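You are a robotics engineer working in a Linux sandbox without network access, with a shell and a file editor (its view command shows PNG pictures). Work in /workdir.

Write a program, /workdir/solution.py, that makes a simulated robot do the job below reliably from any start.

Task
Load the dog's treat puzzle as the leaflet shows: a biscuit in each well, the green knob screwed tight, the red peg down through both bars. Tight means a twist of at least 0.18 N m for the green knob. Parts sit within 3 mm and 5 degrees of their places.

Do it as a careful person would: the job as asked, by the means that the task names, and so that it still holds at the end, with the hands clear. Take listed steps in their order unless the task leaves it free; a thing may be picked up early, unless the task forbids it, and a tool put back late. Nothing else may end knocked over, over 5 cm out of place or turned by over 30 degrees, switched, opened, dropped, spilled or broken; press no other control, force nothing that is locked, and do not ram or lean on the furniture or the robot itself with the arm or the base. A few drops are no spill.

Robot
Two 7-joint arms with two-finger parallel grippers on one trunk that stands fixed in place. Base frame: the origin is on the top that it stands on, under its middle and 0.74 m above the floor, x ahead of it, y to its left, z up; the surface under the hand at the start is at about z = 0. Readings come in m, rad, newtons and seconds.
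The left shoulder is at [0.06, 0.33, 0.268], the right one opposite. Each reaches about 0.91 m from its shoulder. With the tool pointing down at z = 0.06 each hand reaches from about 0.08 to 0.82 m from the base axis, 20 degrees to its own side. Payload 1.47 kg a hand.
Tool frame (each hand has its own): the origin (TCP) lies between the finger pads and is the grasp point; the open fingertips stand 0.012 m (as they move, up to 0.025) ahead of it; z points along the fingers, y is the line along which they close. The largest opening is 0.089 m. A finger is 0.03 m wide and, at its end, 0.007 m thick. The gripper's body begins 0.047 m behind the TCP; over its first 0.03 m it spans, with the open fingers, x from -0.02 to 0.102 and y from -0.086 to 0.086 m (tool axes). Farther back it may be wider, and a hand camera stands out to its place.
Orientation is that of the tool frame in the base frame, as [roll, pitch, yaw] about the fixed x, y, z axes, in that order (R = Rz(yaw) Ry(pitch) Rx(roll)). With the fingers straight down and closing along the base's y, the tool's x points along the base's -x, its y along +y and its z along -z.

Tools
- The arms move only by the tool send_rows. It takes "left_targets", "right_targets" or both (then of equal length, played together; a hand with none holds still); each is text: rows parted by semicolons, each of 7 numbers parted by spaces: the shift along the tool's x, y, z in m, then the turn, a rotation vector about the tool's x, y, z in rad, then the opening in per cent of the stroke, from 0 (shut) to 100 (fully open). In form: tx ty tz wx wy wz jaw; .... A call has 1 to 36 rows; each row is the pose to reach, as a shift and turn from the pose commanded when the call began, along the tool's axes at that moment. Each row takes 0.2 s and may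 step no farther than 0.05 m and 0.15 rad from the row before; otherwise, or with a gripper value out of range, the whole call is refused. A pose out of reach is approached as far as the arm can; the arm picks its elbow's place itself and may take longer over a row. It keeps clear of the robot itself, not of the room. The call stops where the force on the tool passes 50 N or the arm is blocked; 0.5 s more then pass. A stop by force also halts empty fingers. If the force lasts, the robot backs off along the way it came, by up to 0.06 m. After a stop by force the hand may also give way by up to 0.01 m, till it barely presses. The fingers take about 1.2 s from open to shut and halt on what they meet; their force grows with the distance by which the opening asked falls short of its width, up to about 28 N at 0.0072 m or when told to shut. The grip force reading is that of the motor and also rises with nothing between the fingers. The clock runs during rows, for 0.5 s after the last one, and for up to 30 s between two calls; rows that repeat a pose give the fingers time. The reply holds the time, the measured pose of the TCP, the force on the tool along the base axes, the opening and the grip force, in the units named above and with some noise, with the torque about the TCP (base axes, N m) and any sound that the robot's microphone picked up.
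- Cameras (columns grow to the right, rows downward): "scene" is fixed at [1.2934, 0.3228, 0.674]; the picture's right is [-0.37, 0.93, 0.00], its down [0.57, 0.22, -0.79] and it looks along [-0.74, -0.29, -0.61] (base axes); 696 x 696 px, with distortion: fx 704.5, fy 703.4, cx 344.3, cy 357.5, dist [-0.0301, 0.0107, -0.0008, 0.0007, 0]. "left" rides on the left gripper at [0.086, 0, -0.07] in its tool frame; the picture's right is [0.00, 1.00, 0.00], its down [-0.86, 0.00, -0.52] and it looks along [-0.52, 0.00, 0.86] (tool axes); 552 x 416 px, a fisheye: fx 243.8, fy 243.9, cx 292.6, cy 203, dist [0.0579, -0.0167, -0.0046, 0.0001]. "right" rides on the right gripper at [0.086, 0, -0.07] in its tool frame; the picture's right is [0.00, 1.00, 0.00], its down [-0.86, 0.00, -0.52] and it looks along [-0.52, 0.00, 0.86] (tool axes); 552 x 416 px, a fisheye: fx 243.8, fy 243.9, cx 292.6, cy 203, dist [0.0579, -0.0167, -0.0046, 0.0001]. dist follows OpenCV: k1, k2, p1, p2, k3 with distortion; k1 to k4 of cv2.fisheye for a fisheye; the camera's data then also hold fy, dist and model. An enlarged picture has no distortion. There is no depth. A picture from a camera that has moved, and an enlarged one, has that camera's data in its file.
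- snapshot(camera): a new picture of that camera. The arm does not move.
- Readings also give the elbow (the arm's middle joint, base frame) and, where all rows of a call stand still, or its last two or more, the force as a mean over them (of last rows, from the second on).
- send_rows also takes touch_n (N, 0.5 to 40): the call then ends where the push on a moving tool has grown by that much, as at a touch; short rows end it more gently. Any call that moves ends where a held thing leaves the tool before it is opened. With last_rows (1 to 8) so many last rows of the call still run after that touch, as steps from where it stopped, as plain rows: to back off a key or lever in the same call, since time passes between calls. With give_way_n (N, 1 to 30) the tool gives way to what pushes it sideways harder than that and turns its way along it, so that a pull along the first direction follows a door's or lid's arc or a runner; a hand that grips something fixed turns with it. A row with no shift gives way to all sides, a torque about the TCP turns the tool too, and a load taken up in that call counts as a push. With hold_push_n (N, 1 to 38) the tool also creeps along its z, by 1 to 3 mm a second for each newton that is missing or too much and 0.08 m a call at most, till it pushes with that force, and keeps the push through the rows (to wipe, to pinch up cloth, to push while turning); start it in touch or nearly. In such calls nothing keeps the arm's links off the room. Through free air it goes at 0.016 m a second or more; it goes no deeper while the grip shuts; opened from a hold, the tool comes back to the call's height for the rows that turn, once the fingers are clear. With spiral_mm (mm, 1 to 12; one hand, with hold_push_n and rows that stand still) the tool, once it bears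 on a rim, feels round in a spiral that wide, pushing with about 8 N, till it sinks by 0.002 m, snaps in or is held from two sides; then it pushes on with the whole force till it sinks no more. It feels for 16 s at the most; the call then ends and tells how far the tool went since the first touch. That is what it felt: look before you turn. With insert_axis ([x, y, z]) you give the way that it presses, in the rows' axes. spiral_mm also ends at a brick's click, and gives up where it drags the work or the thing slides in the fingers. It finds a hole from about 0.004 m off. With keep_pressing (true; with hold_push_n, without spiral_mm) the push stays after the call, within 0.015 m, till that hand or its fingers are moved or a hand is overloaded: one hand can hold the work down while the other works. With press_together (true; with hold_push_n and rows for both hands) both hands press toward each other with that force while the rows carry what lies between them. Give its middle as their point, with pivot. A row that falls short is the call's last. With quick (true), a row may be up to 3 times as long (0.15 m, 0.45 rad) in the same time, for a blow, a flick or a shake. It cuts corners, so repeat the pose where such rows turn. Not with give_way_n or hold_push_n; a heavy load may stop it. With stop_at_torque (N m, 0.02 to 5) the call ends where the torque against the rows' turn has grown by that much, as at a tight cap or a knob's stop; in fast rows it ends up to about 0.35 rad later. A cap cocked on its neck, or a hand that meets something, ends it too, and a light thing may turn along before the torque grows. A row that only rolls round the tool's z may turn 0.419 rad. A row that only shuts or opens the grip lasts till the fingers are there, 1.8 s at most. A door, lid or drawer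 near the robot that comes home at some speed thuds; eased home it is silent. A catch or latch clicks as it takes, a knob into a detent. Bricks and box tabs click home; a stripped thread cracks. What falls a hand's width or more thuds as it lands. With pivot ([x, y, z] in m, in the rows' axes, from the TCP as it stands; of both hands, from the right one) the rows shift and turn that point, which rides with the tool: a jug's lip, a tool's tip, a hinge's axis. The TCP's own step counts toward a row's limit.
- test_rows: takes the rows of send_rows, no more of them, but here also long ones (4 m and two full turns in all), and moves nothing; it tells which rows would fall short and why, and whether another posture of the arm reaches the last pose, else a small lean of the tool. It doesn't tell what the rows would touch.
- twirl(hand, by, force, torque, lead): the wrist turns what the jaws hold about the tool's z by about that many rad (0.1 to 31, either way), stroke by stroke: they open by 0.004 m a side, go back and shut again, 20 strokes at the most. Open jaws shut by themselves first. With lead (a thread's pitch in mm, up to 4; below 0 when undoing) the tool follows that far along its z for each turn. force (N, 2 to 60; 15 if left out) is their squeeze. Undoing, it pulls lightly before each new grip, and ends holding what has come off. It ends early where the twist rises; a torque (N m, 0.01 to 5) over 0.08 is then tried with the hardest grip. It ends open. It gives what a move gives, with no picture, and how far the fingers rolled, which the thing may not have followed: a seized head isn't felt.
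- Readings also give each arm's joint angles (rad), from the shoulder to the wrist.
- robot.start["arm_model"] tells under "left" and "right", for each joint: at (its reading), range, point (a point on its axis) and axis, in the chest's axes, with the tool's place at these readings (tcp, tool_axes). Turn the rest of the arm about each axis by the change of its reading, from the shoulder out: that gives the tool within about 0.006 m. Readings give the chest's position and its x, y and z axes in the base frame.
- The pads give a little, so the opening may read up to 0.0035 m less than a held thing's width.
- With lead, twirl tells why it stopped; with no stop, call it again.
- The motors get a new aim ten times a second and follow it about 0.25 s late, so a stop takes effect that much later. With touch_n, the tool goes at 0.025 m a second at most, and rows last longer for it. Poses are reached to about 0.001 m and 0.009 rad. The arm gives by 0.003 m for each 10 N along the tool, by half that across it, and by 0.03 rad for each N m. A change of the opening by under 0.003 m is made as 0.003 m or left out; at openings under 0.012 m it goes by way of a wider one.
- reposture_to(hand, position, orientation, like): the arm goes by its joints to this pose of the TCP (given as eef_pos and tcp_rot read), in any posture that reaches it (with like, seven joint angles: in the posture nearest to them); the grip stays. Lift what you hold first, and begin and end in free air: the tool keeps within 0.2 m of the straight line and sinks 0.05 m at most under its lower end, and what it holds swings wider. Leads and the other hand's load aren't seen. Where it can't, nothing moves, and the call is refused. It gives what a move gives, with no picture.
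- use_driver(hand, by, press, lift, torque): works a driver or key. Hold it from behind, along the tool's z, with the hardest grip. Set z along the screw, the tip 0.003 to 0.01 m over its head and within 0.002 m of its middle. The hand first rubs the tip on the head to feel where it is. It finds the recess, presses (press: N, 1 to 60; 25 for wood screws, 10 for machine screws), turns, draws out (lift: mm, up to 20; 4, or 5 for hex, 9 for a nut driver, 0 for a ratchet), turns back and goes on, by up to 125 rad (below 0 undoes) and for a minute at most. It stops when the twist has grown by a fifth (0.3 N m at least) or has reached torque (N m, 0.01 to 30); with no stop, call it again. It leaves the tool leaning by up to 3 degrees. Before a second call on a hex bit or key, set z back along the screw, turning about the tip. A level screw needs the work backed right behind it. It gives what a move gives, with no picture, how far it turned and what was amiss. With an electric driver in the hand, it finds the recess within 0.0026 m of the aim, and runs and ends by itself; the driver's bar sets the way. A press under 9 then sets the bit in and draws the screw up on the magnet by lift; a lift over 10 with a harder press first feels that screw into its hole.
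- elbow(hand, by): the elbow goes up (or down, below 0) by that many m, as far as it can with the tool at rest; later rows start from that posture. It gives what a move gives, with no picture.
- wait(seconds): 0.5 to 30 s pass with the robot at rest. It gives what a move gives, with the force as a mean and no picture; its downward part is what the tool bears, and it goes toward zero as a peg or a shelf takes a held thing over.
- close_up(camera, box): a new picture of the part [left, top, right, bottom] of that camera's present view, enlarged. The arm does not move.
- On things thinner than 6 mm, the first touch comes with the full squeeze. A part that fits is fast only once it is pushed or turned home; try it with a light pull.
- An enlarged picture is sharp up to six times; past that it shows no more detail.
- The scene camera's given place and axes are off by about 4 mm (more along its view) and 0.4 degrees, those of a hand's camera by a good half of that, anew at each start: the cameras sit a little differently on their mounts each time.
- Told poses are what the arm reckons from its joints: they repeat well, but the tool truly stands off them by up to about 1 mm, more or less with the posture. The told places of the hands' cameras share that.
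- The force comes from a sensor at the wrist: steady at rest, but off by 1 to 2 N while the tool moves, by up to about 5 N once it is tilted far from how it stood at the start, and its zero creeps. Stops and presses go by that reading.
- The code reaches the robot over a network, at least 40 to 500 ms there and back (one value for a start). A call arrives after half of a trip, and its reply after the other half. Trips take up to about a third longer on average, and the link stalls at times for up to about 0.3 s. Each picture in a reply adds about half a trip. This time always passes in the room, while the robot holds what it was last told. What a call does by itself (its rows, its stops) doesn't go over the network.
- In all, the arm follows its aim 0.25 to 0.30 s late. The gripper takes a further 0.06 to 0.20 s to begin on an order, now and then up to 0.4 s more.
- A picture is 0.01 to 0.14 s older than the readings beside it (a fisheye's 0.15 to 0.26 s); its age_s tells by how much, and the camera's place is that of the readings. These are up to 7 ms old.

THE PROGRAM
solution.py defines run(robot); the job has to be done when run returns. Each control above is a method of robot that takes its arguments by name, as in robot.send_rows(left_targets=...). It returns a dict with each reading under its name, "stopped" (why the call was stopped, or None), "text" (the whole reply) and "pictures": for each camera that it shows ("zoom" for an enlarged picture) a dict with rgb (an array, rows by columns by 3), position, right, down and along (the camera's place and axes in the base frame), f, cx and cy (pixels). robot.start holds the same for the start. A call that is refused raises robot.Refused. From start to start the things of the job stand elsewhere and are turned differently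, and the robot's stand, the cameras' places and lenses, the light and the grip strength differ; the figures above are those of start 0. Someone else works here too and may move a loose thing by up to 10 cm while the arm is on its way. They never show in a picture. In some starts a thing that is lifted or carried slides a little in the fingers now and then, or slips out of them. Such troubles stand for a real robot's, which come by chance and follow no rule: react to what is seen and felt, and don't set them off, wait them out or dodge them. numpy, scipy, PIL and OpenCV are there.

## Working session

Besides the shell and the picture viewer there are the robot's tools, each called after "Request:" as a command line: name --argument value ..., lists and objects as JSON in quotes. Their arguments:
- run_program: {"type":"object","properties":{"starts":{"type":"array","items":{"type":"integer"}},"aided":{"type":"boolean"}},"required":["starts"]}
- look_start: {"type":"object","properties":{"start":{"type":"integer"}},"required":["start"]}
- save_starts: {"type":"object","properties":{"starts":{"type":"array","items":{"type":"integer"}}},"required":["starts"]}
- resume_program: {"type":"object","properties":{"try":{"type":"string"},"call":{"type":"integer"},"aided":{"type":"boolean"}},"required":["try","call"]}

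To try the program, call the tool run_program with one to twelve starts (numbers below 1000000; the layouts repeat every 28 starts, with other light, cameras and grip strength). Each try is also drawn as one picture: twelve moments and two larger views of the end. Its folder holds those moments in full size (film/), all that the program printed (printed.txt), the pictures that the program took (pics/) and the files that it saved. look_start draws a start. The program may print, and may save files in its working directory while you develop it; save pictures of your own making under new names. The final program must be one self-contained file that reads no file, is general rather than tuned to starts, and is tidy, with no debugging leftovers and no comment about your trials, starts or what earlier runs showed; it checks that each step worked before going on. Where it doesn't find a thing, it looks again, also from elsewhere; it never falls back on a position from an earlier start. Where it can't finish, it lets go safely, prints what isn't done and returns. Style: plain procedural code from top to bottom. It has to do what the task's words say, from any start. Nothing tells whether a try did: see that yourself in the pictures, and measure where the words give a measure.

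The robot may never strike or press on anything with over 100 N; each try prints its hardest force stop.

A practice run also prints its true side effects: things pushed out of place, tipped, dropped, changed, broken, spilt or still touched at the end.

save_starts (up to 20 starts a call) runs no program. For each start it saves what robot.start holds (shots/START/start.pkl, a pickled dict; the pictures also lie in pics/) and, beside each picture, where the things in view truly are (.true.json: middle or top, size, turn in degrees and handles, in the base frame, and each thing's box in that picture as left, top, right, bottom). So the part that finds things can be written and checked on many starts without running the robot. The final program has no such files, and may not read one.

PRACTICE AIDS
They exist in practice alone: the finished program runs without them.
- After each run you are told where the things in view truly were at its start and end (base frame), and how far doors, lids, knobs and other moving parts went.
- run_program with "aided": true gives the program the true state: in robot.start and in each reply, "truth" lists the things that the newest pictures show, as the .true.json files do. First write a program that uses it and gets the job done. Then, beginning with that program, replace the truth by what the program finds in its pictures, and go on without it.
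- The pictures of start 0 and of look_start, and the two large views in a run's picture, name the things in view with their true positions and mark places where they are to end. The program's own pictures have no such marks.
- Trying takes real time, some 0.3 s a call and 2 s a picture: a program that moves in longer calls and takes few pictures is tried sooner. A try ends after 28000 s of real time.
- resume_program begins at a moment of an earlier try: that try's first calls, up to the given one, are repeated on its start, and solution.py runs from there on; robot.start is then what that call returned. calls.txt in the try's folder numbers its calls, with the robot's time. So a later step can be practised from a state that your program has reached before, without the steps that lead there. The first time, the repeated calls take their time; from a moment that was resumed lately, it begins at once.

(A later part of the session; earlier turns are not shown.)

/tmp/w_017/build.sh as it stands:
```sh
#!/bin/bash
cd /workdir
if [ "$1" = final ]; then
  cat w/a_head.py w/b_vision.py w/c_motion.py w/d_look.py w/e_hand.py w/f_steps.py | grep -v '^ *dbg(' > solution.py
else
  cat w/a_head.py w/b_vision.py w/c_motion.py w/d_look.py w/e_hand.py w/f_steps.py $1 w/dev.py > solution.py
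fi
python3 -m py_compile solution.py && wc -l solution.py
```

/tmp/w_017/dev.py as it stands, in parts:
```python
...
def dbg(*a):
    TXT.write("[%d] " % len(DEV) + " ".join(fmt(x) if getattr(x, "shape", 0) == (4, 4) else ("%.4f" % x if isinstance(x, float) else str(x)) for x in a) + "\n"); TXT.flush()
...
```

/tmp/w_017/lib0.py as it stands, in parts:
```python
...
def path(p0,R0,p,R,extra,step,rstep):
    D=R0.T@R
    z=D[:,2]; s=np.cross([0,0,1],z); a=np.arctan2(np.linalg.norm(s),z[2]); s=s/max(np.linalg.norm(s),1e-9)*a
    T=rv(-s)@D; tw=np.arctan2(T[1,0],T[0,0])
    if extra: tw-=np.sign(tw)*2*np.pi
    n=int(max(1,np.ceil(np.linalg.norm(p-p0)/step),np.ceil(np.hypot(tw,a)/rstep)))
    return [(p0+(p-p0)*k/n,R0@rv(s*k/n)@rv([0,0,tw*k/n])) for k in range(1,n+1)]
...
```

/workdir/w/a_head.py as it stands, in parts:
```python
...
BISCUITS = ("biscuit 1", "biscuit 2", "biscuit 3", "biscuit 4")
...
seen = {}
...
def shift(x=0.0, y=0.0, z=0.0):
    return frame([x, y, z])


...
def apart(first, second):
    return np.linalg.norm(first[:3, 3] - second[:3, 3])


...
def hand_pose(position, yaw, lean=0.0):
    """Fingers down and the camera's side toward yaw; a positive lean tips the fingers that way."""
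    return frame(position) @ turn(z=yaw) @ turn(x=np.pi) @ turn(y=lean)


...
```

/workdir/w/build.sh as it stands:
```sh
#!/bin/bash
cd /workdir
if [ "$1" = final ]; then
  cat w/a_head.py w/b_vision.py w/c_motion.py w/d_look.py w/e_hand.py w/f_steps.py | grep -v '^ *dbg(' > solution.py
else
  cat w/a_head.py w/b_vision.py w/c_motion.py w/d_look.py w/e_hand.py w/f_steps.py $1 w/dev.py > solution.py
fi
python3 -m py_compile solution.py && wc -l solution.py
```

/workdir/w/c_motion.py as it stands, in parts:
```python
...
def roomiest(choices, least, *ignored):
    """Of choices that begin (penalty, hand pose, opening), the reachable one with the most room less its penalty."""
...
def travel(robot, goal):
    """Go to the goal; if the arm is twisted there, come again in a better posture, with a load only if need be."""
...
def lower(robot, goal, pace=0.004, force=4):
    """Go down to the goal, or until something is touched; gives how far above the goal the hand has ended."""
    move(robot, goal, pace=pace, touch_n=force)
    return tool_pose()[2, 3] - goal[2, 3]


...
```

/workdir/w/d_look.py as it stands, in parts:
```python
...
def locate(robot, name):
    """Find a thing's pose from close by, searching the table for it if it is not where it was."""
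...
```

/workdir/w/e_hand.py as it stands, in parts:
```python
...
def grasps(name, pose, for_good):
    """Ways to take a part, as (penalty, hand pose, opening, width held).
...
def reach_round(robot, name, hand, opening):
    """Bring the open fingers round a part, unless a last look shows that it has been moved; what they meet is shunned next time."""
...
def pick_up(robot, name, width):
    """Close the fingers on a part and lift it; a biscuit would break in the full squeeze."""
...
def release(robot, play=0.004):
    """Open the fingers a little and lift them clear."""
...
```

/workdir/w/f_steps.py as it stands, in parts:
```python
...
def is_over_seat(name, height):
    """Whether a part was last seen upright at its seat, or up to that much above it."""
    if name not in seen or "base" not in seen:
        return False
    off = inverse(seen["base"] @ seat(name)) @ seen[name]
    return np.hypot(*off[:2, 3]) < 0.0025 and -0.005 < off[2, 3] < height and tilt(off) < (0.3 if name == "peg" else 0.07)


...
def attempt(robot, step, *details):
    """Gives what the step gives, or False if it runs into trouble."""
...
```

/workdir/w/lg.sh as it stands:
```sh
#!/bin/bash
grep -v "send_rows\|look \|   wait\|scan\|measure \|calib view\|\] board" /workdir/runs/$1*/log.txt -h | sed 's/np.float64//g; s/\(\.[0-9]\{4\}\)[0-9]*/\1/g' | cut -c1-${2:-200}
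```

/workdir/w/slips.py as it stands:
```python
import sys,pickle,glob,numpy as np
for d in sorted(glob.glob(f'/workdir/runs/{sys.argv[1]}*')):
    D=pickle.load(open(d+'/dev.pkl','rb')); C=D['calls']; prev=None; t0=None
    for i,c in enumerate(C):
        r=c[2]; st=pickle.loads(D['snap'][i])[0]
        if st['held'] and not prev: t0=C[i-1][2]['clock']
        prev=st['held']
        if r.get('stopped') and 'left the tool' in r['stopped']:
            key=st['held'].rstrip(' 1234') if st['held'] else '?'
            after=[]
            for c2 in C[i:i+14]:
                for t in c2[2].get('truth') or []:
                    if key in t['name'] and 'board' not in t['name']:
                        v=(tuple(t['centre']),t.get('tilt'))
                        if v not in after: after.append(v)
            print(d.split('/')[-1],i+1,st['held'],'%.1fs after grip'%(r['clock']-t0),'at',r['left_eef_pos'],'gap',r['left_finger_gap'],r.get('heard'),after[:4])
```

View /workdir/w/m.png

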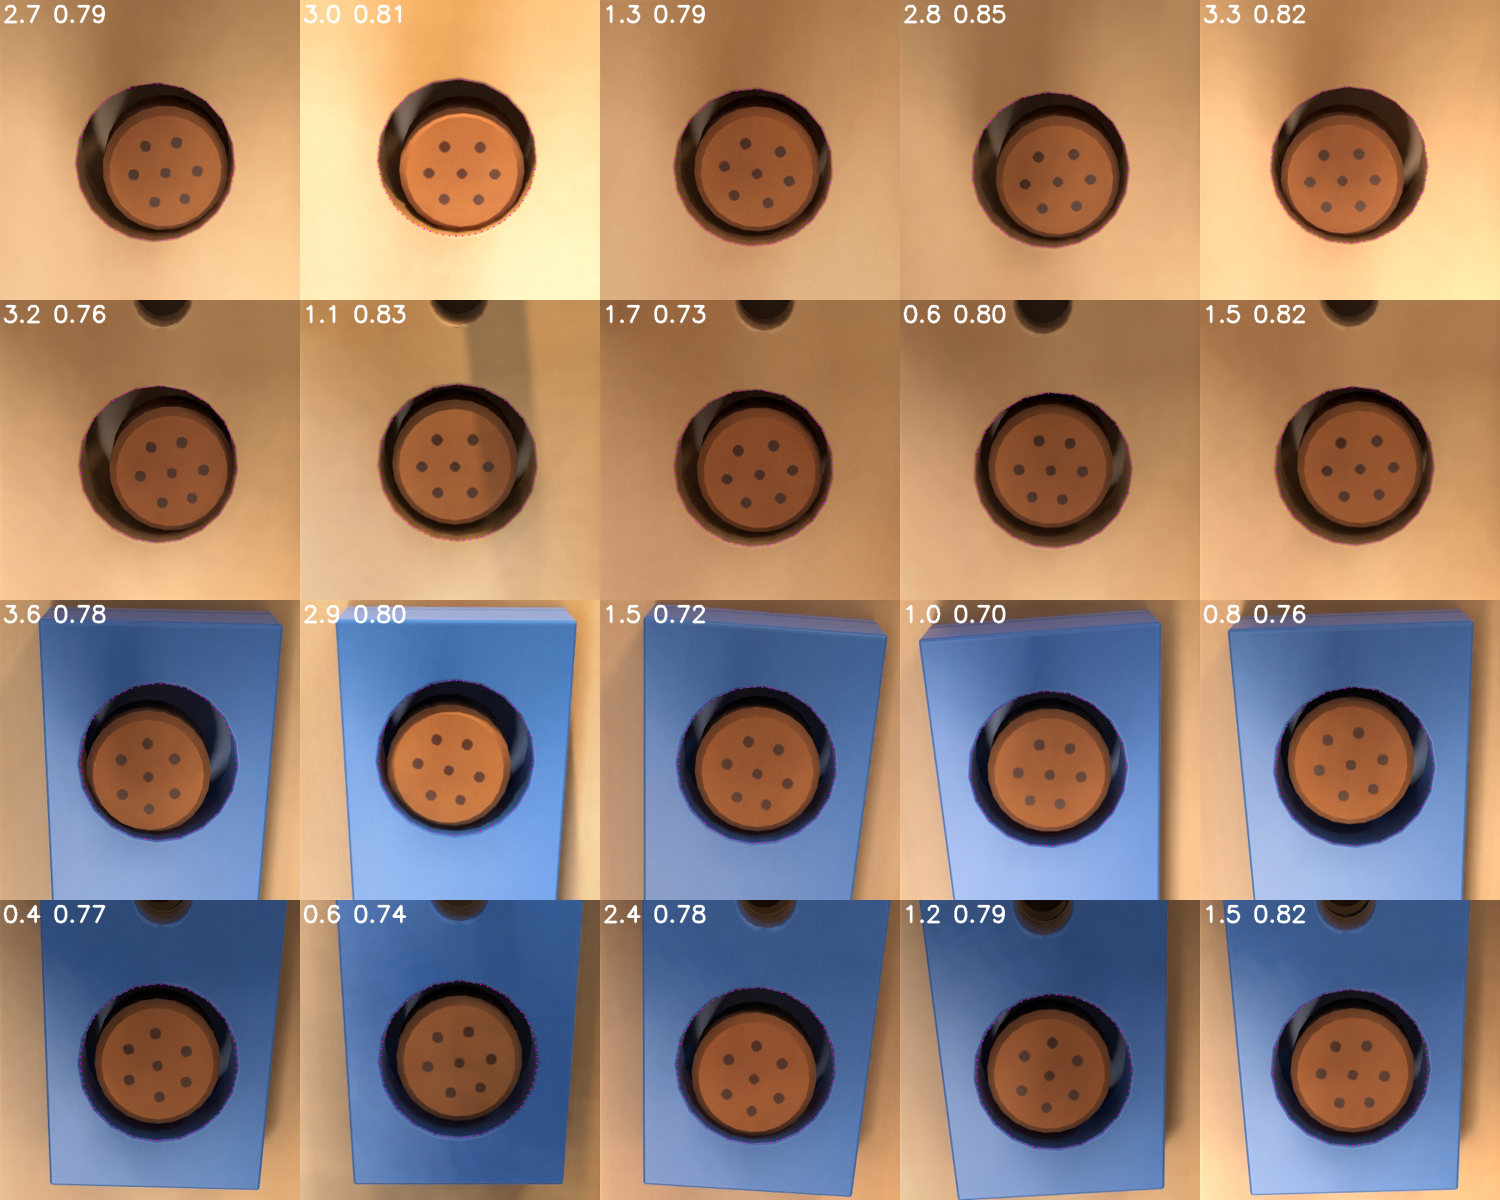

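Request:
run_program --starts '[33,36,45,77,54,59,70,29,39,48]' --aided true

```text
start 33: the program ran to its end; ended at 808 s after 396 calls; force stops 0; side effects: none; picture: runs/032_start33/film.png
truly, at the start (base frame, m): treat puzzle base middle [0.576, 0.003, 0.042], turned 179.0 degrees; blue bar middle [0.86, 0.069, 0.024], turned 178.0 degrees; yellow bar middle [0.857, -0.021, 0.02], turned 178.0 degrees; dog biscuit middle [0.657, 0.151, 0.007], turned 157.0 degrees; dog biscuit middle [0.174, 0.004, 0.007], turned -59.0 degrees; dog biscuit middle [0.117, -0.004, 0.007], turned 108.0 degrees; dog biscuit middle [0.26, 0.049, 0.013], turned -66.0 degrees; red peg middle [0.302, -0.046, 0.014], turned -57.0 degrees; green knob middle [0.359, -0.031, 0.019], turned -45.0 degrees; treat puzzle leaflet middle [0.597, -0.246, 0.133], turned -178.0 degrees; coffee maker water tank middle [0.552, -0.49, 0.277], turned 90.0 degrees; coffee maker brew button middle [0.625, -0.46, 0.372], slid to -0.0 (shut 0.0, open 0.003); capsule coffee maker cord middle [0.44, -0.543, 0.189]; capsule coffee maker socket switch middle [0.398, -0.554, 0.309], turned to 9.0 degrees (shut -9.0, open 9.0); biscuit board middle [0.31, 0.02, 0.014], turned 180.0 degrees; capsule coffee maker middle [0.65, -0.49, 0.285], turned 90.0 degrees
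truly, at the end (base frame, m): treat puzzle base middle [0.576, 0.003, 0.042], turned 179.0 degrees; blue bar middle [0.576, 0.003, 0.048], turned 179.0 degrees; yellow bar middle [0.576, 0.003, 0.064], turned 179.0 degrees; dog biscuit middle [0.497, 0.004, 0.03], turned 157.0 degrees; dog biscuit middle [0.653, 0.001, 0.05], turned 1.0 degrees; dog biscuit middle [0.497, 0.004, 0.05], turned 107.0 degrees; dog biscuit middle [0.653, 0.002, 0.03], turned -59.0 degrees; red peg middle [0.529, 0.004, 0.059], turned 17.0 degrees; green knob middle [0.576, 0.003, 0.082], turned -56.0 degrees; treat puzzle leaflet middle [0.597, -0.246, 0.133], turned -178.0 degrees; capsule coffee maker socket switch middle [0.398, -0.554, 0.309], turned to 9.0 degrees (shut -9.0, open 9.0); biscuit board middle [0.31, 0.02, 0.014], turned 180.0 degrees; capsule coffee maker plug middle [0.406, -0.58, 0.275], turned 90.0 degrees; bar board middle [0.859, 0.024, 0.007], turned 178.0 degrees; capsule coffee maker cord middle [0.44, -0.543, 0.189]
truly, parts that move: coffee maker brew button slides from 0 (shut) to 3 (open) mm: -0 at the start, -0 to -0 on the way, -0 at the end; capsule coffee maker socket switch turns from -9 (shut) to 9 (open) degrees: 9 at the start, 9 to 9 on the way, 9 at the end
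The puzzle is loaded.

start 36: the program ran to its end; ended at 752 s after 375 calls; force stops 0; side effects: none; picture: runs/032_start36/film.png
truly, at the start (base frame, m): treat puzzle base middle [0.572, 0.002, 0.042], turned -179.0 degrees; blue bar middle [0.848, 0.052, 0.024], turned -179.0 degrees; yellow bar middle [0.849, -0.068, 0.018], turned 148.0 degrees; dog biscuit middle [0.105, 0.014, 0.007], turned -170.0 degrees; dog biscuit middle [0.292, -0.143, 0.007], turned 179.0 degrees; dog biscuit middle [0.171, 0.049, 0.007], turned 69.0 degrees; dog biscuit middle [0.37, 0.02, 0.013], turned 180.0 degrees; red peg middle [0.284, 0.026, 0.014], turned -12.0 degrees; green knob middle [0.345, -0.04, 0.019], turned 180.0 degrees; treat puzzle leaflet middle [0.575, -0.274, 0.133], turned -179.0 degrees; biscuit board middle [0.31, 0.02, 0.014], turned 180.0 degrees; coffee maker water tank middle [0.552, -0.49, 0.277], turned 90.0 degrees; coffee maker brew button middle [0.625, -0.46, 0.372], slid to -0.0 (shut 0.0, open 0.003); capsule coffee maker cord middle [0.44, -0.543, 0.189]; capsule coffee maker middle [0.65, -0.49, 0.285], turned 90.0 degrees; coffee maker power button middle [0.625, -0.52, 0.372], slid to -0.0 (shut 0.0, open 0.003)
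truly, at the end (base frame, m): treat puzzle base middle [0.572, 0.002, 0.042], turned -179.0 degrees; blue bar middle [0.572, 0.003, 0.048], turned -179.0 degrees; yellow bar middle [0.572, 0.002, 0.064], turned -179.0 degrees; dog biscuit middle [0.494, 0.001, 0.05], turned -169.0 degrees; dog biscuit middle [0.493, 0.0, 0.03], turned -179.0 degrees; dog biscuit middle [0.65, 0.004, 0.05], turned 70.0 degrees; dog biscuit middle [0.649, 0.004, 0.03], turned -178.0 degrees; red peg middle [0.526, 0.002, 0.059], turned 44.0 degrees; green knob middle [0.572, 0.002, 0.082], turned 165.0 degrees; treat puzzle leaflet middle [0.575, -0.274, 0.133], turned -179.0 degrees; biscuit board middle [0.31, 0.02, 0.014], turned 180.0 degrees; bar board middle [0.849, 0.007, 0.007], turned -179.0 degrees; capsule coffee maker cord middle [0.44, -0.543, 0.189]
truly, parts that move: coffee maker brew button slides from 0 (shut) to 3 (open) mm: -0 at the start, -0 to -0 on the way, -0 at the end; coffee maker power button slides from 0 (shut) to 3 (open) mm: -0 at the start, -0 to -0 on the way, -0 at the end
The puzzle is loaded.

start 45: the program ran to its end; ended at 681 s after 376 calls; force stops 0; side effects: none; picture: runs/032_start45/film.png
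truly, at the start (base frame, m): treat puzzle base middle [0.57, 0.02, 0.042], turned 180.0 degrees; blue bar middle [0.844, 0.064, 0.024], turned -172.0 degrees; yellow bar middle [0.835, -0.064, 0.019], turned -10.0 degrees; dog biscuit middle [0.37, 0.08, 0.013], turned 180.0 degrees; dog biscuit middle [0.345, -0.234, 0.007], turned -89.0 degrees; dog biscuit middle [0.132, 0.026, 0.007], turned 23.0 degrees; dog biscuit middle [0.247, 0.075, 0.013], turned -8.0 degrees; red peg middle [0.26, -0.035, 0.039], turned 180.0 degrees; green knob middle [0.31, -0.045, 0.019], turned 138.0 degrees; biscuit board middle [0.31, 0.02, 0.014], turned 180.0 degrees; capsule coffee maker socket switch middle [0.398, -0.554, 0.309], turned to 9.0 degrees (shut -9.0, open 9.0); coffee maker water tank middle [0.552, -0.49, 0.277], turned 90.0 degrees; capsule coffee maker cord middle [0.44, -0.543, 0.189]; capsule coffee maker plug middle [0.406, -0.58, 0.275], turned 90.0 degrees; treat puzzle leaflet middle [0.693, -0.266, 0.133], turned -180.0 degrees; capsule coffee maker middle [0.65, -0.49, 0.285], turned 90.0 degrees
truly, at the end (base frame, m): treat puzzle base middle [0.57, 0.02, 0.042], turned 180.0 degrees; blue bar middle [0.57, 0.02, 0.048], turned -180.0 degrees; yellow bar middle [0.57, 0.02, 0.064], turned 180.0 degrees; dog biscuit middle [0.492, 0.021, 0.03], turned 179.0 degrees; dog biscuit middle [0.647, 0.02, 0.05], turned -90.0 degrees; dog biscuit middle [0.491, 0.02, 0.05], turned 22.0 degrees; dog biscuit middle [0.648, 0.021, 0.03], turned -11.0 degrees; red peg middle [0.524, 0.02, 0.059], turned -171.0 degrees; green knob middle [0.57, 0.02, 0.082], turned 129.0 degrees; capsule coffee maker socket switch middle [0.398, -0.554, 0.309], turned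 to 9.0 degrees (shut -9.0, open 9.0); biscuit board middle [0.31, 0.02, 0.014], turned 180.0 degrees; capsule coffee maker plug middle [0.406, -0.58, 0.275], turned 90.0 degrees; treat puzzle leaflet middle [0.693, -0.266, 0.133], turned -180.0 degrees; bar board middle [0.85, 0.02, 0.007], turned -172.0 degrees; capsule coffee maker cord middle [0.44, -0.543, 0.189]
truly, parts that move: capsule coffee maker socket switch turns from -9 (shut) to 9 (open) degrees: 9 at the start, 9 to 9 on the way, 9 at the end
The puzzle is loaded.

start 77: the program ran to its end; ended at 680 s after 359 calls; force stops 0; side effects: none; picture: runs/032_start77/film.png
truly, at the start (base frame, m): treat puzzle base middle [0.584, -0.006, 0.042], turned -174.0 degrees; blue bar middle [0.855, 0.065, 0.024], turned 180.0 degrees; yellow bar middle [0.855, -0.025, 0.02], turned 180.0 degrees; dog biscuit middle [0.118, 0.017, 0.007], turned 137.0 degrees; dog biscuit middle [0.296, -0.196, 0.007], turned 130.0 degrees; dog biscuit middle [0.33, -0.118, 0.007], turned -12.0 degrees; dog biscuit middle [0.37, 0.02, 0.013], turned 180.0 degrees; red peg middle [0.26, -0.035, 0.039], turned 180.0 degrees; green knob middle [0.345, -0.04, 0.019], turned 180.0 degrees; biscuit board middle [0.31, 0.02, 0.014], turned 180.0 degrees; treat puzzle leaflet middle [0.592, -0.251, 0.133], turned 175.0 degrees; capsule coffee maker socket switch middle [0.398, -0.554, 0.309], turned to 9.0 degrees (shut -9.0, open 9.0); coffee maker water tank middle [0.552, -0.49, 0.277], turned 90.0 degrees; coffee maker brew button middle [0.625, -0.46, 0.372], slid to -0.0 (shut 0.0, open 0.003); capsule coffee maker cord middle [0.44, -0.543, 0.189]; capsule coffee maker plug middle [0.406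, -0.58, 0.275], turned 90.0 degrees
truly, at the end (base frame, m): treat puzzle base middle [0.584, -0.006, 0.042], turned -174.0 degrees; blue bar middle [0.584, -0.006, 0.048], turned -173.0 degrees; yellow bar middle [0.585, -0.006, 0.064], turned -174.0 degrees; dog biscuit middle [0.506, -0.015, 0.05], turned 133.0 degrees; dog biscuit middle [0.661, 0.002, 0.05], turned 96.0 degrees; dog biscuit middle [0.506, -0.015, 0.03], turned -45.0 degrees; dog biscuit middle [0.661, 0.003, 0.03], turned 177.0 degrees; red peg middle [0.538, -0.012, 0.059], turned 178.0 degrees; green knob middle [0.584, -0.006, 0.082], turned 167.0 degrees; treat puzzle leaflet middle [0.592, -0.251, 0.133], turned 175.0 degrees; capsule coffee maker socket switch middle [0.398, -0.554, 0.309], turned to 9.0 degrees (shut -9.0, open 9.0); biscuit board middle [0.31, 0.02, 0.014], turned 180.0 degrees; capsule coffee maker plug middle [0.406, -0.58, 0.275], turned 90.0 degrees; bar board middle [0.855, 0.02, 0.007], turned 180.0 degrees; capsule coffee maker cord middle [0.44, -0.543, 0.189]
truly, parts that move: capsule coffee maker socket switch turns from -9 (shut) to 9 (open) degrees: 9 at the start, 9 to 9 on the way, 9 at the end; coffee maker brew button slides from 0 (shut) to 3 (open) mm: -0 at the start, -0 to -0 on the way, -0 at the end
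The puzzle is loaded.

start 54: the program ran to its end; ended at 798 s after 420 calls; force stops 0; side effects: none; picture: runs/032_start54/film.png
truly, at the start (base frame, m): treat puzzle base middle [0.57, 0.02, 0.042], turned 180.0 degrees; blue bar middle [0.821, 0.079, 0.024], turned -25.0 degrees; yellow bar middle [0.855, -0.025, 0.02], turned 180.0 degrees; dog biscuit middle [0.316, -0.209, 0.007], turned -80.0 degrees; dog biscuit middle [0.31, 0.08, 0.013], turned 180.0 degrees; dog biscuit middle [0.154, -0.089, 0.007], turned 68.0 degrees; dog biscuit middle [0.37, 0.02, 0.013], turned 180.0 degrees; red peg middle [0.273, -0.06, 0.016], turned -31.0 degrees; green knob middle [0.345, -0.04, 0.019], turned 180.0 degrees; treat puzzle leaflet middle [0.565, -0.259, 0.133], turned 178.0 degrees; coffee maker water tank middle [0.552, -0.49, 0.277], turned 90.0 degrees; biscuit board middle [0.31, 0.02, 0.014], turned 180.0 degrees; capsule coffee maker cord middle [0.44, -0.543, 0.189]; capsule coffee maker middle [0.65, -0.49, 0.285], turned 90.0 degrees
truly, at the end (base frame, m): treat puzzle base middle [0.57, 0.02, 0.042], turned -180.0 degrees; blue bar middle [0.569, 0.02, 0.048], turned -180.0 degrees; yellow bar middle [0.57, 0.02, 0.064], turned 180.0 degrees; dog biscuit middle [0.65, 0.02, 0.05], turned -100.0 degrees; dog biscuit middle [0.647, 0.021, 0.03], turned -180.0 degrees; dog biscuit middle [0.493, 0.02, 0.05], turned 67.0 degrees; dog biscuit middle [0.491, 0.021, 0.03], turned -180.0 degrees; red peg middle [0.524, 0.021, 0.059], turned 26.0 degrees; green knob middle [0.57, 0.02, 0.082], turned 163.0 degrees; biscuit board middle [0.31, 0.02, 0.014], turned 180.0 degrees; treat puzzle leaflet middle [0.565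, -0.259, 0.133], turned 178.0 degrees; bar board middle [0.855, 0.02, 0.007], turned 180.0 degrees; capsule coffee maker cord middle [0.44, -0.543, 0.189]
Trouble: the arm does not reach its goal
Trouble: the arm does not reach its goal
The puzzle is loaded.

start 59: the program ran to its end; ended at 1039 s after 530 calls; force stops 0; side effects: none; picture: runs/032_start59/film.png
truly, at the start (base frame, m): treat puzzle base middle [0.57, 0.02, 0.042], turned 180.0 degrees; blue bar middle [0.838, 0.069, 0.024], turned 180.0 degrees; yellow bar middle [0.822, -0.021, 0.02], turned 176.0 degrees; dog biscuit middle [0.37, 0.08, 0.013], turned 180.0 degrees; dog biscuit middle [0.246, -0.178, 0.007], turned 47.0 degrees; dog biscuit middle [0.151, 0.195, 0.007], turned -34.0 degrees; dog biscuit middle [0.37, 0.02, 0.013], turned 180.0 degrees; red peg middle [0.284, 0.026, 0.014], turned 142.0 degrees; green knob middle [0.309, -0.044, 0.019], turned 94.0 degrees; treat puzzle leaflet middle [0.577, -0.239, 0.133], turned 174.0 degrees; coffee maker water tank middle [0.552, -0.49, 0.277], turned 90.0 degrees; biscuit board middle [0.31, 0.02, 0.014], turned 180.0 degrees; coffee maker brew button middle [0.625, -0.46, 0.372], slid to -0.0 (shut 0.0, open 0.003); capsule coffee maker cord middle [0.44, -0.543, 0.189]; capsule coffee maker socket switch middle [0.398, -0.554, 0.309], turned to 9.0 degrees (shut -9.0, open 9.0); capsule coffee maker middle [0.65, -0.49, 0.285], turned 90.0 degrees
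truly, at the end (base frame, m): treat puzzle base middle [0.57, 0.021, 0.042], turned 180.0 degrees; blue bar middle [0.57, 0.021, 0.048], turned -180.0 degrees; yellow bar middle [0.57, 0.021, 0.064], turned -180.0 degrees; dog biscuit middle [0.647, 0.02, 0.03], turned -179.0 degrees; dog biscuit middle [0.648, 0.022, 0.05], turned 49.0 degrees; dog biscuit middle [0.493, 0.02, 0.05], turned -27.0 degrees; dog biscuit middle [0.492, 0.02, 0.03], turned 179.0 degrees; red peg middle [0.524, 0.021, 0.059], turned -11.0 degrees; green knob middle [0.57, 0.021, 0.082], turned 82.0 degrees; treat puzzle leaflet middle [0.577, -0.239, 0.133], turned 174.0 degrees; capsule coffee maker socket switch middle [0.398, -0.554, 0.309], turned to 9.0 degrees (shut -9.0, open 9.0); biscuit board middle [0.31, 0.02, 0.014], turned 180.0 degrees; capsule coffee maker plug middle [0.406, -0.58, 0.275], turned 90.0 degrees; bar board middle [0.838, 0.023, 0.007], turned 180.0 degrees; capsule coffee maker cord middle [0.44, -0.543, 0.189]
truly, parts that move: coffee maker brew button slides from 0 (shut) to 3 (open) mm: -0 at the start, -0 to -0 on the way, -0 at the end; capsule coffee maker socket switch turns from -9 (shut) to 9 (open) degrees: 9 at the start, 9 to 9 on the way, 9 at the end
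Trouble: the arm stopped: stopped in row 6 (left hand): the held thing left the tool; the commanded pose is now the measured one
Trouble: the arm stopped: stopped in row 5 (left hand): the held thing left the tool; the commanded pose is now the measured one
Trouble: the bars are not in line with the base
The puzzle is loaded.

start 70: the program ran to its end; ended at 688 s after 368 calls; force stops 0; side effects: none; picture: runs/032_start70/film.png
truly, at the start (base frame, m): treat puzzle base middle [0.57, 0.02, 0.042], turned 180.0 degrees; blue bar middle [0.855, 0.065, 0.024], turned 180.0 degrees; yellow bar middle [0.814, -0.069, 0.018], turned 14.0 degrees; dog biscuit middle [0.173, 0.217, 0.007], turned -54.0 degrees; dog biscuit middle [0.661, 0.147, 0.007], turned 81.0 degrees; dog biscuit middle [0.286, -0.206, 0.007], turned 23.0 degrees; dog biscuit middle [0.37, 0.02, 0.013], turned 180.0 degrees; red peg middle [0.287, 0.014, 0.014], turned -180.0 degrees; green knob middle [0.345, -0.04, 0.019], turned 180.0 degrees; biscuit board middle [0.31, 0.02, 0.014], turned 180.0 degrees; treat puzzle leaflet middle [0.582, -0.248, 0.133], turned 177.0 degrees; coffee maker water tank middle [0.552, -0.49, 0.277], turned 90.0 degrees; coffee maker brew button middle [0.625, -0.46, 0.372], slid to -0.0 (shut 0.0, open 0.003); capsule coffee maker cord middle [0.44, -0.543, 0.189]
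truly, at the end (base frame, m): treat puzzle base middle [0.569, 0.02, 0.042], turned -180.0 degrees; blue bar middle [0.569, 0.019, 0.048], turned -180.0 degrees; yellow bar middle [0.57, 0.019, 0.064], turned -180.0 degrees; dog biscuit middle [0.491, 0.019, 0.05], turned -50.0 degrees; dog biscuit middle [0.49, 0.02, 0.03], turned 26.0 degrees; dog biscuit middle [0.646, 0.019, 0.05], turned -10.0 degrees; dog biscuit middle [0.647, 0.019, 0.03], turned -180.0 degrees; red peg middle [0.523, 0.02, 0.059], turned 20.0 degrees; green knob middle [0.569, 0.02, 0.082], turned 162.0 degrees; treat puzzle leaflet middle [0.582, -0.248, 0.133], turned 177.0 degrees; biscuit board middle [0.31, 0.02, 0.014], turned 180.0 degrees; bar board middle [0.855, 0.02, 0.007], turned 180.0 degrees; capsule coffee maker cord middle [0.44, -0.543, 0.189]
truly, parts that move: coffee maker brew button slides from 0 (shut) to 3 (open) mm: -0 at the start, -0 to -0 on the way, -0 at the end; coffee maker lid turns from 0 (shut) to 85 (open) degrees: -0 at the start, -0 to -0 on the way, -0 at the end
The puzzle is loaded.

start 29: the program ran to its end; ended at 714 s after 387 calls; force stops 0; side effects: none; picture: runs/032_start29/film.png
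truly, at the start (base frame, m): treat puzzle base middle [0.581, 0.008, 0.042], turned 176.0 degrees; blue bar middle [0.855, 0.065, 0.024], turned 180.0 degrees; yellow bar middle [0.855, -0.025, 0.02], turned 180.0 degrees; dog biscuit middle [0.16, -0.092, 0.007], turned -95.0 degrees; dog biscuit middle [0.146, 0.074, 0.007], turned -124.0 degrees; dog biscuit middle [0.24, -0.122, 0.007], turned -175.0 degrees; dog biscuit middle [0.37, 0.02, 0.013], turned 180.0 degrees; red peg middle [0.286, 0.022, 0.014], turned 170.0 degrees; green knob middle [0.355, -0.033, 0.019], turned 73.0 degrees; treat puzzle leaflet middle [0.54, -0.269, 0.133], turned -179.0 degrees; coffee maker water tank middle [0.552, -0.49, 0.277], turned 90.0 degrees; biscuit board middle [0.31, 0.02, 0.014], turned 180.0 degrees; capsule coffee maker socket switch middle [0.398, -0.554, 0.309], turned to 9.0 degrees (shut -9.0, open 9.0); capsule coffee maker cord middle [0.44, -0.543, 0.189]; capsule coffee maker middle [0.65, -0.49, 0.285], turned 90.0 degrees; capsule coffee maker plug middle [0.406, -0.58, 0.275], turned 90.0 degrees
truly, at the end (base frame, m): treat puzzle base middle [0.581, 0.008, 0.042], turned 176.0 degrees; blue bar middle [0.581, 0.008, 0.048], turned 176.0 degrees; yellow bar middle [0.581, 0.007, 0.064], turned 176.0 degrees; dog biscuit middle [0.659, 0.004, 0.05], turned -94.0 degrees; dog biscuit middle [0.503, 0.013, 0.05], turned -125.0 degrees; dog biscuit middle [0.502, 0.013, 0.03], turned -173.0 degrees; dog biscuit middle [0.658, 0.003, 0.03], turned 156.0 degrees; red peg middle [0.535, 0.011, 0.059], turned 17.0 degrees; green knob middle [0.581, 0.008, 0.082], turned 57.0 degrees; capsule coffee maker socket switch middle [0.398, -0.554, 0.309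], turned to 9.0 degrees (shut -9.0, open 9.0); treat puzzle leaflet middle [0.54, -0.269, 0.133], turned -179.0 degrees; biscuit board middle [0.31, 0.02, 0.014], turned 180.0 degrees; capsule coffee maker plug middle [0.406, -0.58, 0.275], turned 90.0 degrees; bar board middle [0.855, 0.02, 0.007], turned 180.0 degrees; capsule coffee maker cord middle [0.44, -0.543, 0.189]
truly, parts that move: capsule coffee maker socket switch turns from -9 (shut) to 9 (open) degrees: 9 at the start, 9 to 9 on the way, 9 at the end
The puzzle is loaded.

start 39: the program ran to its end; ended at 964 s after 507 calls; force stops 0; side effects: none; picture: runs/032_start39/film.png
truly, at the start (base frame, m): treat puzzle base middle [0.572, 0.001, 0.042], turned -179.0 degrees; blue bar middle [0.855, 0.065, 0.024], turned 180.0 degrees; yellow bar middle [0.82, -0.037, 0.02], turned 172.0 degrees; dog biscuit middle [0.264, 0.087, 0.013], turned -2.0 degrees; dog biscuit middle [0.329, -0.145, 0.007], turned 45.0 degrees; dog biscuit middle [0.28, 0.256, 0.007], turned 120.0 degrees; dog biscuit middle [0.25, 0.023, 0.013], turned -110.0 degrees; red peg middle [0.292, -0.023, 0.014], turned -7.0 degrees; green knob middle [0.345, -0.04, 0.019], turned 180.0 degrees; coffee maker water tank middle [0.552, -0.49, 0.277], turned 90.0 degrees; capsule coffee maker socket switch middle [0.398, -0.554, 0.309], turned to 9.0 degrees (shut -9.0, open 9.0); capsule coffee maker cord middle [0.44, -0.543, 0.189]; treat puzzle leaflet middle [0.659, -0.256, 0.133], turned -177.0 degrees; coffee maker brew button middle [0.625, -0.46, 0.372], slid to -0.0 (shut 0.0, open 0.003); capsule coffee maker plug middle [0.406, -0.58, 0.275], turned 90.0 degrees; capsule coffee maker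 middle [0.65, -0.49, 0.285], turned 90.0 degrees
truly, at the end (base frame, m): treat puzzle base middle [0.572, 0.001, 0.042], turned -179.0 degrees; blue bar middle [0.572, 0.001, 0.048], turned -180.0 degrees; yellow bar middle [0.572, 0.001, 0.064], turned -180.0 degrees; dog biscuit middle [0.494, 0.001, 0.03], turned -78.0 degrees; dog biscuit middle [0.649, 0.002, 0.05], turned -131.0 degrees; dog biscuit middle [0.493, 0.001, 0.05], turned 122.0 degrees; dog biscuit middle [0.649, 0.002, 0.03], turned -111.0 degrees; red peg middle [0.526, 0.001, 0.059], turned 57.0 degrees; green knob middle [0.572, 0.001, 0.082], turned 160.0 degrees; capsule coffee maker socket switch middle [0.398, -0.554, 0.309], turned to 9.0 degrees (shut -9.0, open 9.0); biscuit board middle [0.31, 0.02, 0.014], turned 180.0 degrees; treat puzzle leaflet middle [0.659, -0.256, 0.133], turned -177.0 degrees; capsule coffee maker plug middle [0.406, -0.58, 0.275], turned 90.0 degrees; bar board middle [0.855, 0.02, 0.007], turned 180.0 degrees; capsule coffee maker cord middle [0.44, -0.543, 0.189]
truly, parts that move: capsule coffee maker socket switch turns from -9 (shut) to 9 (open) degrees: 9 at the start, 9 to 9 on the way, 9 at the end; coffee maker brew button slides from 0 (shut) to 3 (open) mm: -0 at the start, -0 to -0 on the way, -0 at the end
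Trouble: the arm stopped: stopped in row 6 (left hand): the held thing left the tool; the commanded pose is now the measured one
Trouble: the arm stopped: stopped in row 18 (left hand): the held thing left the tool; the commanded pose is now the measured one
Trouble: the arm stopped: stopped in row 5 (left hand): the held thing left the tool; the commanded pose is now the measured one
The puzzle is loaded.

start 48: the program ran to its end; ended at 737 s after 400 calls; force stops 0; side effects: none; picture: runs/032_start48/film.png
truly, at the start (base frame, m): treat puzzle base middle [0.577, 0.003, 0.042], turned -179.0 degrees; blue bar middle [0.855, 0.065, 0.024], turned 180.0 degrees; yellow bar middle [0.855, -0.025, 0.02], turned 180.0 degrees; dog biscuit middle [0.639, 0.137, 0.007], turned -54.0 degrees; dog biscuit middle [0.357, -0.101, 0.007], turned 59.0 degrees; dog biscuit middle [0.139, 0.007, 0.007], turned -125.0 degrees; dog biscuit middle [0.37, 0.02, 0.013], turned 180.0 degrees; red peg middle [0.294, -0.047, 0.014], turned 32.0 degrees; green knob middle [0.345, -0.04, 0.019], turned 180.0 degrees; treat puzzle leaflet middle [0.551, -0.247, 0.133], turned 179.0 degrees; coffee maker water tank middle [0.552, -0.49, 0.277], turned 90.0 degrees; biscuit board middle [0.31, 0.02, 0.014], turned 180.0 degrees; capsule coffee maker cord middle [0.44, -0.543, 0.189]; capsule coffee maker middle [0.65, -0.49, 0.285], turned 90.0 degrees
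truly, at the end (base frame, m): treat puzzle base middle [0.576, 0.003, 0.042], turned -179.0 degrees; blue bar middle [0.576, 0.003, 0.048], turned -179.0 degrees; yellow bar middle [0.576, 0.004, 0.064], turned -179.0 degrees; dog biscuit middle [0.654, 0.005, 0.05], turned -59.0 degrees; dog biscuit middle [0.498, 0.002, 0.03], turned -27.0 degrees; dog biscuit middle [0.498, 0.002, 0.05], turned -129.0 degrees; dog biscuit middle [0.653, 0.005, 0.03], turned -179.0 degrees; red peg middle [0.53, 0.002, 0.059], turned 47.0 degrees; green knob middle [0.576, 0.003, 0.082], turned 166.0 degrees; treat puzzle leaflet middle [0.551, -0.247, 0.133], turned 179.0 degrees; biscuit board middle [0.31, 0.02, 0.014], turned -180.0 degrees; bar board middle [0.855, 0.02, 0.007], turned 180.0 degrees; capsule coffee maker cord middle [0.44, -0.543, 0.189]
Trouble: the arm stopped: stopped in row 13 (left hand): the held thing left the tool; the commanded pose is now the measured one
Trouble: the arm stopped: stopped in row 5 (left hand): the held thing left the tool; the commanded pose is now the measured one
The puzzle is loaded.
```

```bash
cd /workdir; for r in runs/032*; do echo -n "${r##*_} "; grep -E "\] well 1|\] drag" $r/log.txt | sed -E 's/.*off (\[[^]]*\]).*/\1/; s/.*drag.*/DRAG/' | tr -s ' ' | tr '\n' ' '; echo; done; grep -h -A4 "\] drag" runs/032_start{33,36,45,77}/log.txt | grep send_rows | sed -E "s/.*send_rows //; s/\[[-0-9., e]*\] F/F/; s/gap.*J7 [-0-9.]*//" | cut -c1-150 | head -18; python3 w/slips.py 032 | cut -c1-150
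```

```text
start29 [-0.9 0.2] [-1.8 1.7] DRAG [-0.4 0.1] [-2.5 -0.8] DRAG [0.2 1.1] [-2.8 1.3] DRAG [-0.4 0.1] 
start33 [-0.9 0.6] [-0.4 -0.4] [-2.9 0.2] DRAG [-0.9 0.1] [-1.4 0.1] 
start36 [-0.9 -0.4] [-0.9 -0.9] [-2.8 -2. ] DRAG [-0.4 -0.4] [-2.4 -0.5] DRAG [0.1 0.6] 
start39 [-1.9 2.1] DRAG [-0.4 0.1] [0.1 1.6] DRAG [-0.4 0.1] [-0.4 0.6] [-0.9 0.6] 
start45 [-1.9 -0.4] DRAG [0.1 0.6] [0.6 0.6] [-0.9 0.1] [-0.9 1.1] 
start48 [-1.9 1.1] DRAG [-0.9 0.1] [ 0.1 -0.4] [-2.9 0. ] DRAG [-0.4 0.6] [-0.4 0.6] 
start54 [-2.4 -0.9] DRAG [-0.9 0.6] [-1.4 -0.9] DRAG [-0.4 0.6] [-1.9 0.6] DRAG [-0.9 0.1] [-1.4 0.6] 
start59 [-0.4 0.1] [-1.4 1.1] DRAG [-0.4 0.1] [-2.4 -0.9] DRAG [0.1 1.1] [ 0.6 -0.4] 
start70 [ 0.1 -0.9] [-1.4 0.6] [-0.9 -0.4] [-0.4 0.1] 
start77 [-0.4 0.1] [-0.9 -0.5] [-1.3 -0.5] [-0.9 0. ] 
{'touch_n': 2} n12 329.8000 [0.6584, 0.0009, 0.0844] F [-0.1, 0.4, 0.5]  stopped in row 10 (left hand): the force on the tool changed by as much as wa
{'touch_n': 8} n2 330.9000 [0.6606, 0.0004, 0.084] F [-1.2, 0.7, 2.6]   2.4s
{} n3 332.3000 [0.6606, 0.0011, 0.128] F [-0.1, 0.7, -0.3]   2.2s
{} n5 334.1000 [0.6184, 0.0009, 0.161] F [0.4, 0.1, 0.4]   1.7s
{'touch_n': 2} n12 289.0000 [0.6535, 0.0027, 0.0843] F [-0.4, 0.1, 0.3]  stopped in row 8 (left hand): the force on the tool changed by as much as was
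{'touch_n': 8} n3 290.3000 [0.6564, 0.0043, 0.0842] F [-0.6, -0.4, 2.4]   3.3s
{} n4 291.9000 [0.6561, 0.0051, 0.1288] F [-0.2, 0.1, -0.1]   2.5s
{} n5 294.5000 [0.6155, 0.0046, 0.1607] F [-0.4, 0.1, -0.5]   2.7s
{'touch_n': 2} n12 349.2000 [0.4985, 0.0005, 0.0844] F [-0.3, -0.1, 0.3]  stopped in row 7 (left hand): the force on the tool changed by as much as wa
{'touch_n': 8} n2 350.3000 [0.5008, 0.0004, 0.0843] F [-0.8, -0.4, 2.0]   2.5s
{} n4 351.9000 [0.5009, 0.0008, 0.1276] F [-0.1, 0.2, 0.0]   2.3s
{} n5 354.5000 [0.4601, 0.001, 0.1594] F [-0.2, 0.0, -0.1]   2.7s
{'touch_n': 2} n12 110.5000 [0.6515, 0.0197, 0.0644] F [-0.5, -0.1, 0.6]  stopped in row 7 (left hand): the force on the tool changed by as much as wa
{'touch_n': 8} n2 111.5000 [0.6537, 0.02, 0.0645] F [-1.0, -0.6, 2.1]   1.6s
{} n4 112.9000 [0.6535, 0.02, 0.1082] F [-0.5, 0.0, -0.3]   1.8s
{} n5 115.3000 [0.6122, 0.0209, 0.1398] F [-0.2, -0.1, 0.1]   2.6s
032_start39 102 biscuit 2 3.8s after grip at [0.4746, -0.017, 0.1277] gap 0.022 None [((0.264, 0.087, 0.013), 0), ((0.439, -0.054, 0.007), 0), ((0.28,
032_start39 233 biscuit 3 8.6s after grip at [0.3311, 0.0655, 0.0863] gap 0.0217 None [((0.494, 0.001, 0.03), 0), ((0.339, 0.039, 0.013), 0), ((0.28, 
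032_start39 304 biscuit 4 1.6s after grip at [0.2854, 0.2558, 0.0933] gap 0.0217 None [((0.494, 0.001, 0.03), 0), ((0.65, 0.002, 0.05), 0), ((0.281, 0
032_start48 251 yellow bar 7.5s after grip at [0.5232, 0.2265, 0.0813] gap 0.034 None [((0.582, 0.198, 0.006), 0)]
032_start48 275 yellow bar 1.5s after grip at [0.582, 0.1973, 0.0851] gap 0.034 None [((0.582, 0.198, 0.006), 0)]
032_start59 129 blue bar 5.9s after grip at [0.6457, 0.1664, 0.0891] gap 0.034 None [((0.748, 0.146, 0.016), 9)]
032_start59 169 blue bar 1.9s after grip at [0.7477, 0.1475, 0.0907] gap 0.034 None [((0.748, 0.165, 0.01), 1), ((0.748, 0.165, 0.01), 0)]
```

```bash
cd /workdir; grep -E "STEP|TROUBLE|seated|twirl" runs/032_start59/log.txt | grep -v "   twirl" | sed 's/np.float64//g; s/\(\.[0-9]\{4\}\)[0-9]*/\1/g' | cut -c1-130 | tail -28; grep -E "locate biscuit|take biscuit|fetch biscuit|TROUBLE" runs/032_start54/log.txt | sed 's/np.float64//g; s/\(\.[0-9]\{4\}\)[0-9]*/\1/g' | cut -c1-140 | sed -n 5,14p
```

```text
[156] seated blue bar -0.1792,-0.1279,-0.0321 y-8.2 t8.2
[156] STEP the blue bar on the post
[169] TROUBLE the arm stopped: stopped in row 5 (left hand): the held thing left the tool; the commanded pose is now the measured 
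[180] seated blue bar -0.1791,-0.1458,-0.0377 y3.6 t0.2
[180] STEP the blue bar on the post
[221] seated blue bar -0.0005,-0.0004,-0.0011 y-0.2 t0.5
[221] STEP a biscuit in each well of the blue bar
[264] STEP a biscuit in each well of the blue bar
[311] STEP the yellow bar on the post
[372] seated yellow bar -0.0009,-0.0002,0.0002 y0.3 t0.4
[372] STEP the knob screwed tight
[395] twirl 19.5480 7 None None
[396] twirl 15.5330 6 None None
[397] twirl 2.3390 3 the twist at the wrist rose to the torque asked for None
[407] seated knob -0.0002,0.0003,0.0003 y179.5 t2.0
[407] STEP the peg through both bars
[415] seated yellow bar -0.0005,-0.0009,0.0011 y0.3 t4.0
[415] TROUBLE the bars are not in line with the base
[430] seated peg 0.2328,-0.0280,-0.0631 y-122.9 t83.2
[430] STEP the yellow bar on the post
[442] twirl -2.4960 3 None None
[465] seated yellow bar -0.0003,-0.0008,0.0002 y0.4 t1.3
[465] STEP the knob screwed tight
[477] twirl 1.9370 3 the twist at the wrist rose to the torque asked for None
[487] seated knob 0.0002,0.0001,-0.0003 y179.5 t1.5
[487] STEP the peg through both bars
[495] seated yellow bar -0.0004,-0.0009,0.0001 y0.4 t0.6
[525] seated peg 0.0000,-0.0006,-0.0016 y179.6 t3.5
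[187] TROUBLE the arm does not reach its goal
[204] TROUBLE the arm does not reach its goal
[221] locate biscuit 3 0.3162,-0.2093,0.0128 y10.3 t0.2 0.8239
[221] take biscuit 3 ((0.0030), '0.3116,-0.2110,0.0323 y20.0 t11.5', 0.04, (0.0084))
[264] locate biscuit 4 0.1533,-0.0894,0.0128 y-21.8 t1.2 0.8124
[264] take biscuit 4 ((7.1054e-19), '0.1533,-0.0894,0.0297 y-0.0 t0.0', 0.04, (0.0409))
```

```bash
cd /workdir; cat > /tmp/e.py <<'E'
import sys; sys.path.insert(0,'/workdir/w'); from sub import *
sub(S,'''(0.3 if name == "peg" else 0.07)''','''(0.3 if name == "peg" else 0.12)''')
E
python3 /tmp/e.py; for f in x5 x6 x7; do echo "--- $f"; cat w/$f.py | cut -c1-200 | head -30; done
```

```text
--- x5
def run(robot):
    import random
    note(robot.start)
    lens = robot.start["pictures"]["left"]
    seen.clear()
    state.update(aim=tool_pose(), opening=STROKE, held=None, grip=np.eye(4), filled=[], mounted=[], missed=[], bumps=[], tight=False,
                 peg_tried=False, lens=lens, mount=inverse(tool_pose()) @ told_frame(lens), correction=np.eye(4))
    attempt(robot, survey)
    rnd = random.Random(int(lens["f"] * 1000))
    def drop(robot, name):
        take(robot, name)
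        if name == "biscuit 1":
            keep = state["aim"]
            travel(robot, hand_pose([0.6, 0.22, 0.25], 0.2, 1.3))
            p = robot.snapshot(camera="scene")["pictures"]["scene"]; p["frame"] = told_frame(p)
            u = project(p, tool_pose()[:3, 3]).astype(int)
            robot.close_up(camera="scene", box=[int(u[0]) - 58, int(u[1]) - 58, int(u[0]) + 58, int(u[1]) + 58])
            travel(robot, keep)
        high = {"biscuit": 0.105, "knob": 0.135, "peg": 0.145}[kind_of(name)]
        side = rnd.choice((-1, 1)) * WELL_X if name in BISCUITS else 0
        goal = frame([*apply(seen["base"], [side, 0, 0])[:2], high], state["aim"][:3, :3])
        rise(robot, high - state["aim"][2, 3])
        poses = between(state["aim"], goal, 0.04) + [goal] * 3
        k = rnd.randrange(len(poses) - 1)
        rows = [[*apply(inverse(state["aim"]), pose[:3, 3]), *turn_between(state["aim"], pose), 100 * (state["opening"] if i < k else state["width"] + 0.008) / STROKE] for i, pose in enumerate(poses)]
        note(robot.send_rows(left_targets=";".join(" ".join(f"{v:.5f}" for v in row) for row in rows)))
        state.update(aim=tool_pose(), held=None, opening=state["width"] + 0.008)
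        rise(robot, 0.1)
        r = robot.snapshot(camera="left")
        key = kind_of(name)
--- x6
def run(robot):
    note(robot.start)
    lens = robot.start["pictures"]["left"]
    seen.clear()
    state.update(aim=tool_pose(), opening=STROKE, held=None, grip=np.eye(4), filled=[], mounted=[], missed=[], tight=False,
                 peg_tried=False, lens=lens, mount=inverse(tool_pose()) @ told_frame(lens), correction=np.eye(4))
    attempt(robot, survey)
    import random
    rnd = random.Random(int(lens["f"] * 1000))
    def tip(robot, name, x, y):
        locate(robot, name)
        way = roomiest([w for w in grasps(name, seen[name], False) if w[1][2, 0] < -0.4], 0.0003, name) or roomiest(grasps(name, seen[name], False), 0.0003, name)
        reach_round(robot, name, *way[1:3]); pick_up(robot, name, way[3])
        hand = hand_pose([x, y, 0.04], rnd.uniform(-0.6, 0.6), rnd.choice((1.0, 1.15)))
        if name == "biscuit 2" or rnd.random() < 0.3:
            hand = hand_pose([x, y, 0.075], rnd.uniform(-0.3, 0.3), 1.65)
        travel(robot, shift(z=0.06) @ hand)
        if hand[2, 3] < 0.05: lower(robot, shift(z=-0.02) @ hand, 0.003, 2.5)
        else: move(robot, hand)
        release(robot, 0.008)
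        seen.pop(name)
        travel(robot, hand_pose([x, y, 0.2], 0))
        r = robot.snapshot(camera="left")
        T = [t for t in r["truth"] if kind_of(name) in t["name"] and "board" not in t["name"]]
        t = min(T, key=lambda t: np.hypot(t["centre"][0] - x, t["centre"][1] - y))
        dbg("TIP", name, t)
        for yaw in (0, 1.2):
            for pose in viewpoints(name, np.array(t["centre"]), 0.18, yaw, (-0.036, 0.036)):
                travel(robot, pose)
                look(robot, name, t["centre"] + box_corners([0.09, 0.09, 0.02]))
--- x7
def run(robot):
    note(robot.start)
    lens = robot.start["pictures"]["left"]
    seen.clear()
    state.update(aim=tool_pose(), opening=STROKE, held=None, grip=np.eye(4), filled=[], mounted=[], missed=[], bumps=[], tight=False,
                 peg_tried=False, lens=lens, mount=inverse(tool_pose()) @ told_frame(lens), correction=np.eye(4))
    attempt(robot, survey)
    import random
    rnd = random.Random(int(seen["base"][0, 3] * 1e7))
    def truth(name):
        r = robot.snapshot(camera="left")
        dbg("TRUTH", name, [(t["centre"], t.get("tilt")) for t in r["truth"] if kind_of(name) in t["name"] and "board" not in t["name"]])
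    def tip(robot, name, x, y, lean, z):
        locate(robot, name)
        way = roomiest([w for w in grasps(name, seen[name], False) if w[1][2, 0] < -0.5], 0.0003, name)
        reach_round(robot, name, *way[1:3]); pick_up(robot, name, way[3])
        hand = hand_pose([x, y, z], rnd.uniform(-0.3, 0.3), lean)
        travel(robot, shift(z=0.04) @ hand)
        lower(robot, hand, 0.003, 2.5)
        release(robot, 0.008)
        seen.pop(name)
        travel(robot, hand_pose([x, y, 0.2], 0))
        truth(name)
    def again(robot, name):
        take(robot, name); dbg("GOT", name); lay_down(robot); truth(name)
    for name, x, y in (("knob", 0.68, 0.22), ("biscuit 1", 0.68, 0.24)):
        high = rnd.random() < 0.5
        attempt(robot, tip, name, x, y, *((1.65, 0.075) if high else (1.0, 0.02)))
        attempt(robot, again, name) or state.get("x")
```

```bash
cd /workdir; cat > w/x9.py <<'E'
_work = work
def work(robot):
    import random
    rnd = random.Random(int(seen["base"][0, 3] * 1e7))
    def tip(robot, name, x, y, lean, z):
        locate(robot, name)
        way = roomiest([w for w in grasps(name, seen[name], False) if w[1][2, 0] < -0.5], 0.0003, name)
        if way is None or not reach_round(robot, name, *way[1:3]): return
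        pick_up(robot, name, way[3])
        hand = hand_pose([x, y, z], rnd.uniform(-0.3, 0.3), lean)
        travel(robot, shift(z=0.04) @ hand)
        lower(robot, hand, 0.003, 2.5)
        release(robot, 0.008)
        seen.pop(name)
        travel(robot, hand_pose([x, y, 0.2], 0))
        r = robot.snapshot(camera="left")
        dbg("TRUTH", name, [(t["centre"], t.get("tilt")) for t in r["truth"] if "dog bis" in t["name"]])
    name = min((n for n in BISCUITS if n in seen), key=lambda n: apart(seen[n], shift(0.35, 0.08)))
    attempt(robot, tip, name, 0.66, 0.24, *((1.65, 0.075) if rnd.random() < 0.5 else (1.0, 0.02)))
    _work(robot)
E
w/build.sh w/x9.py
```

```text
1525 solution.py
```

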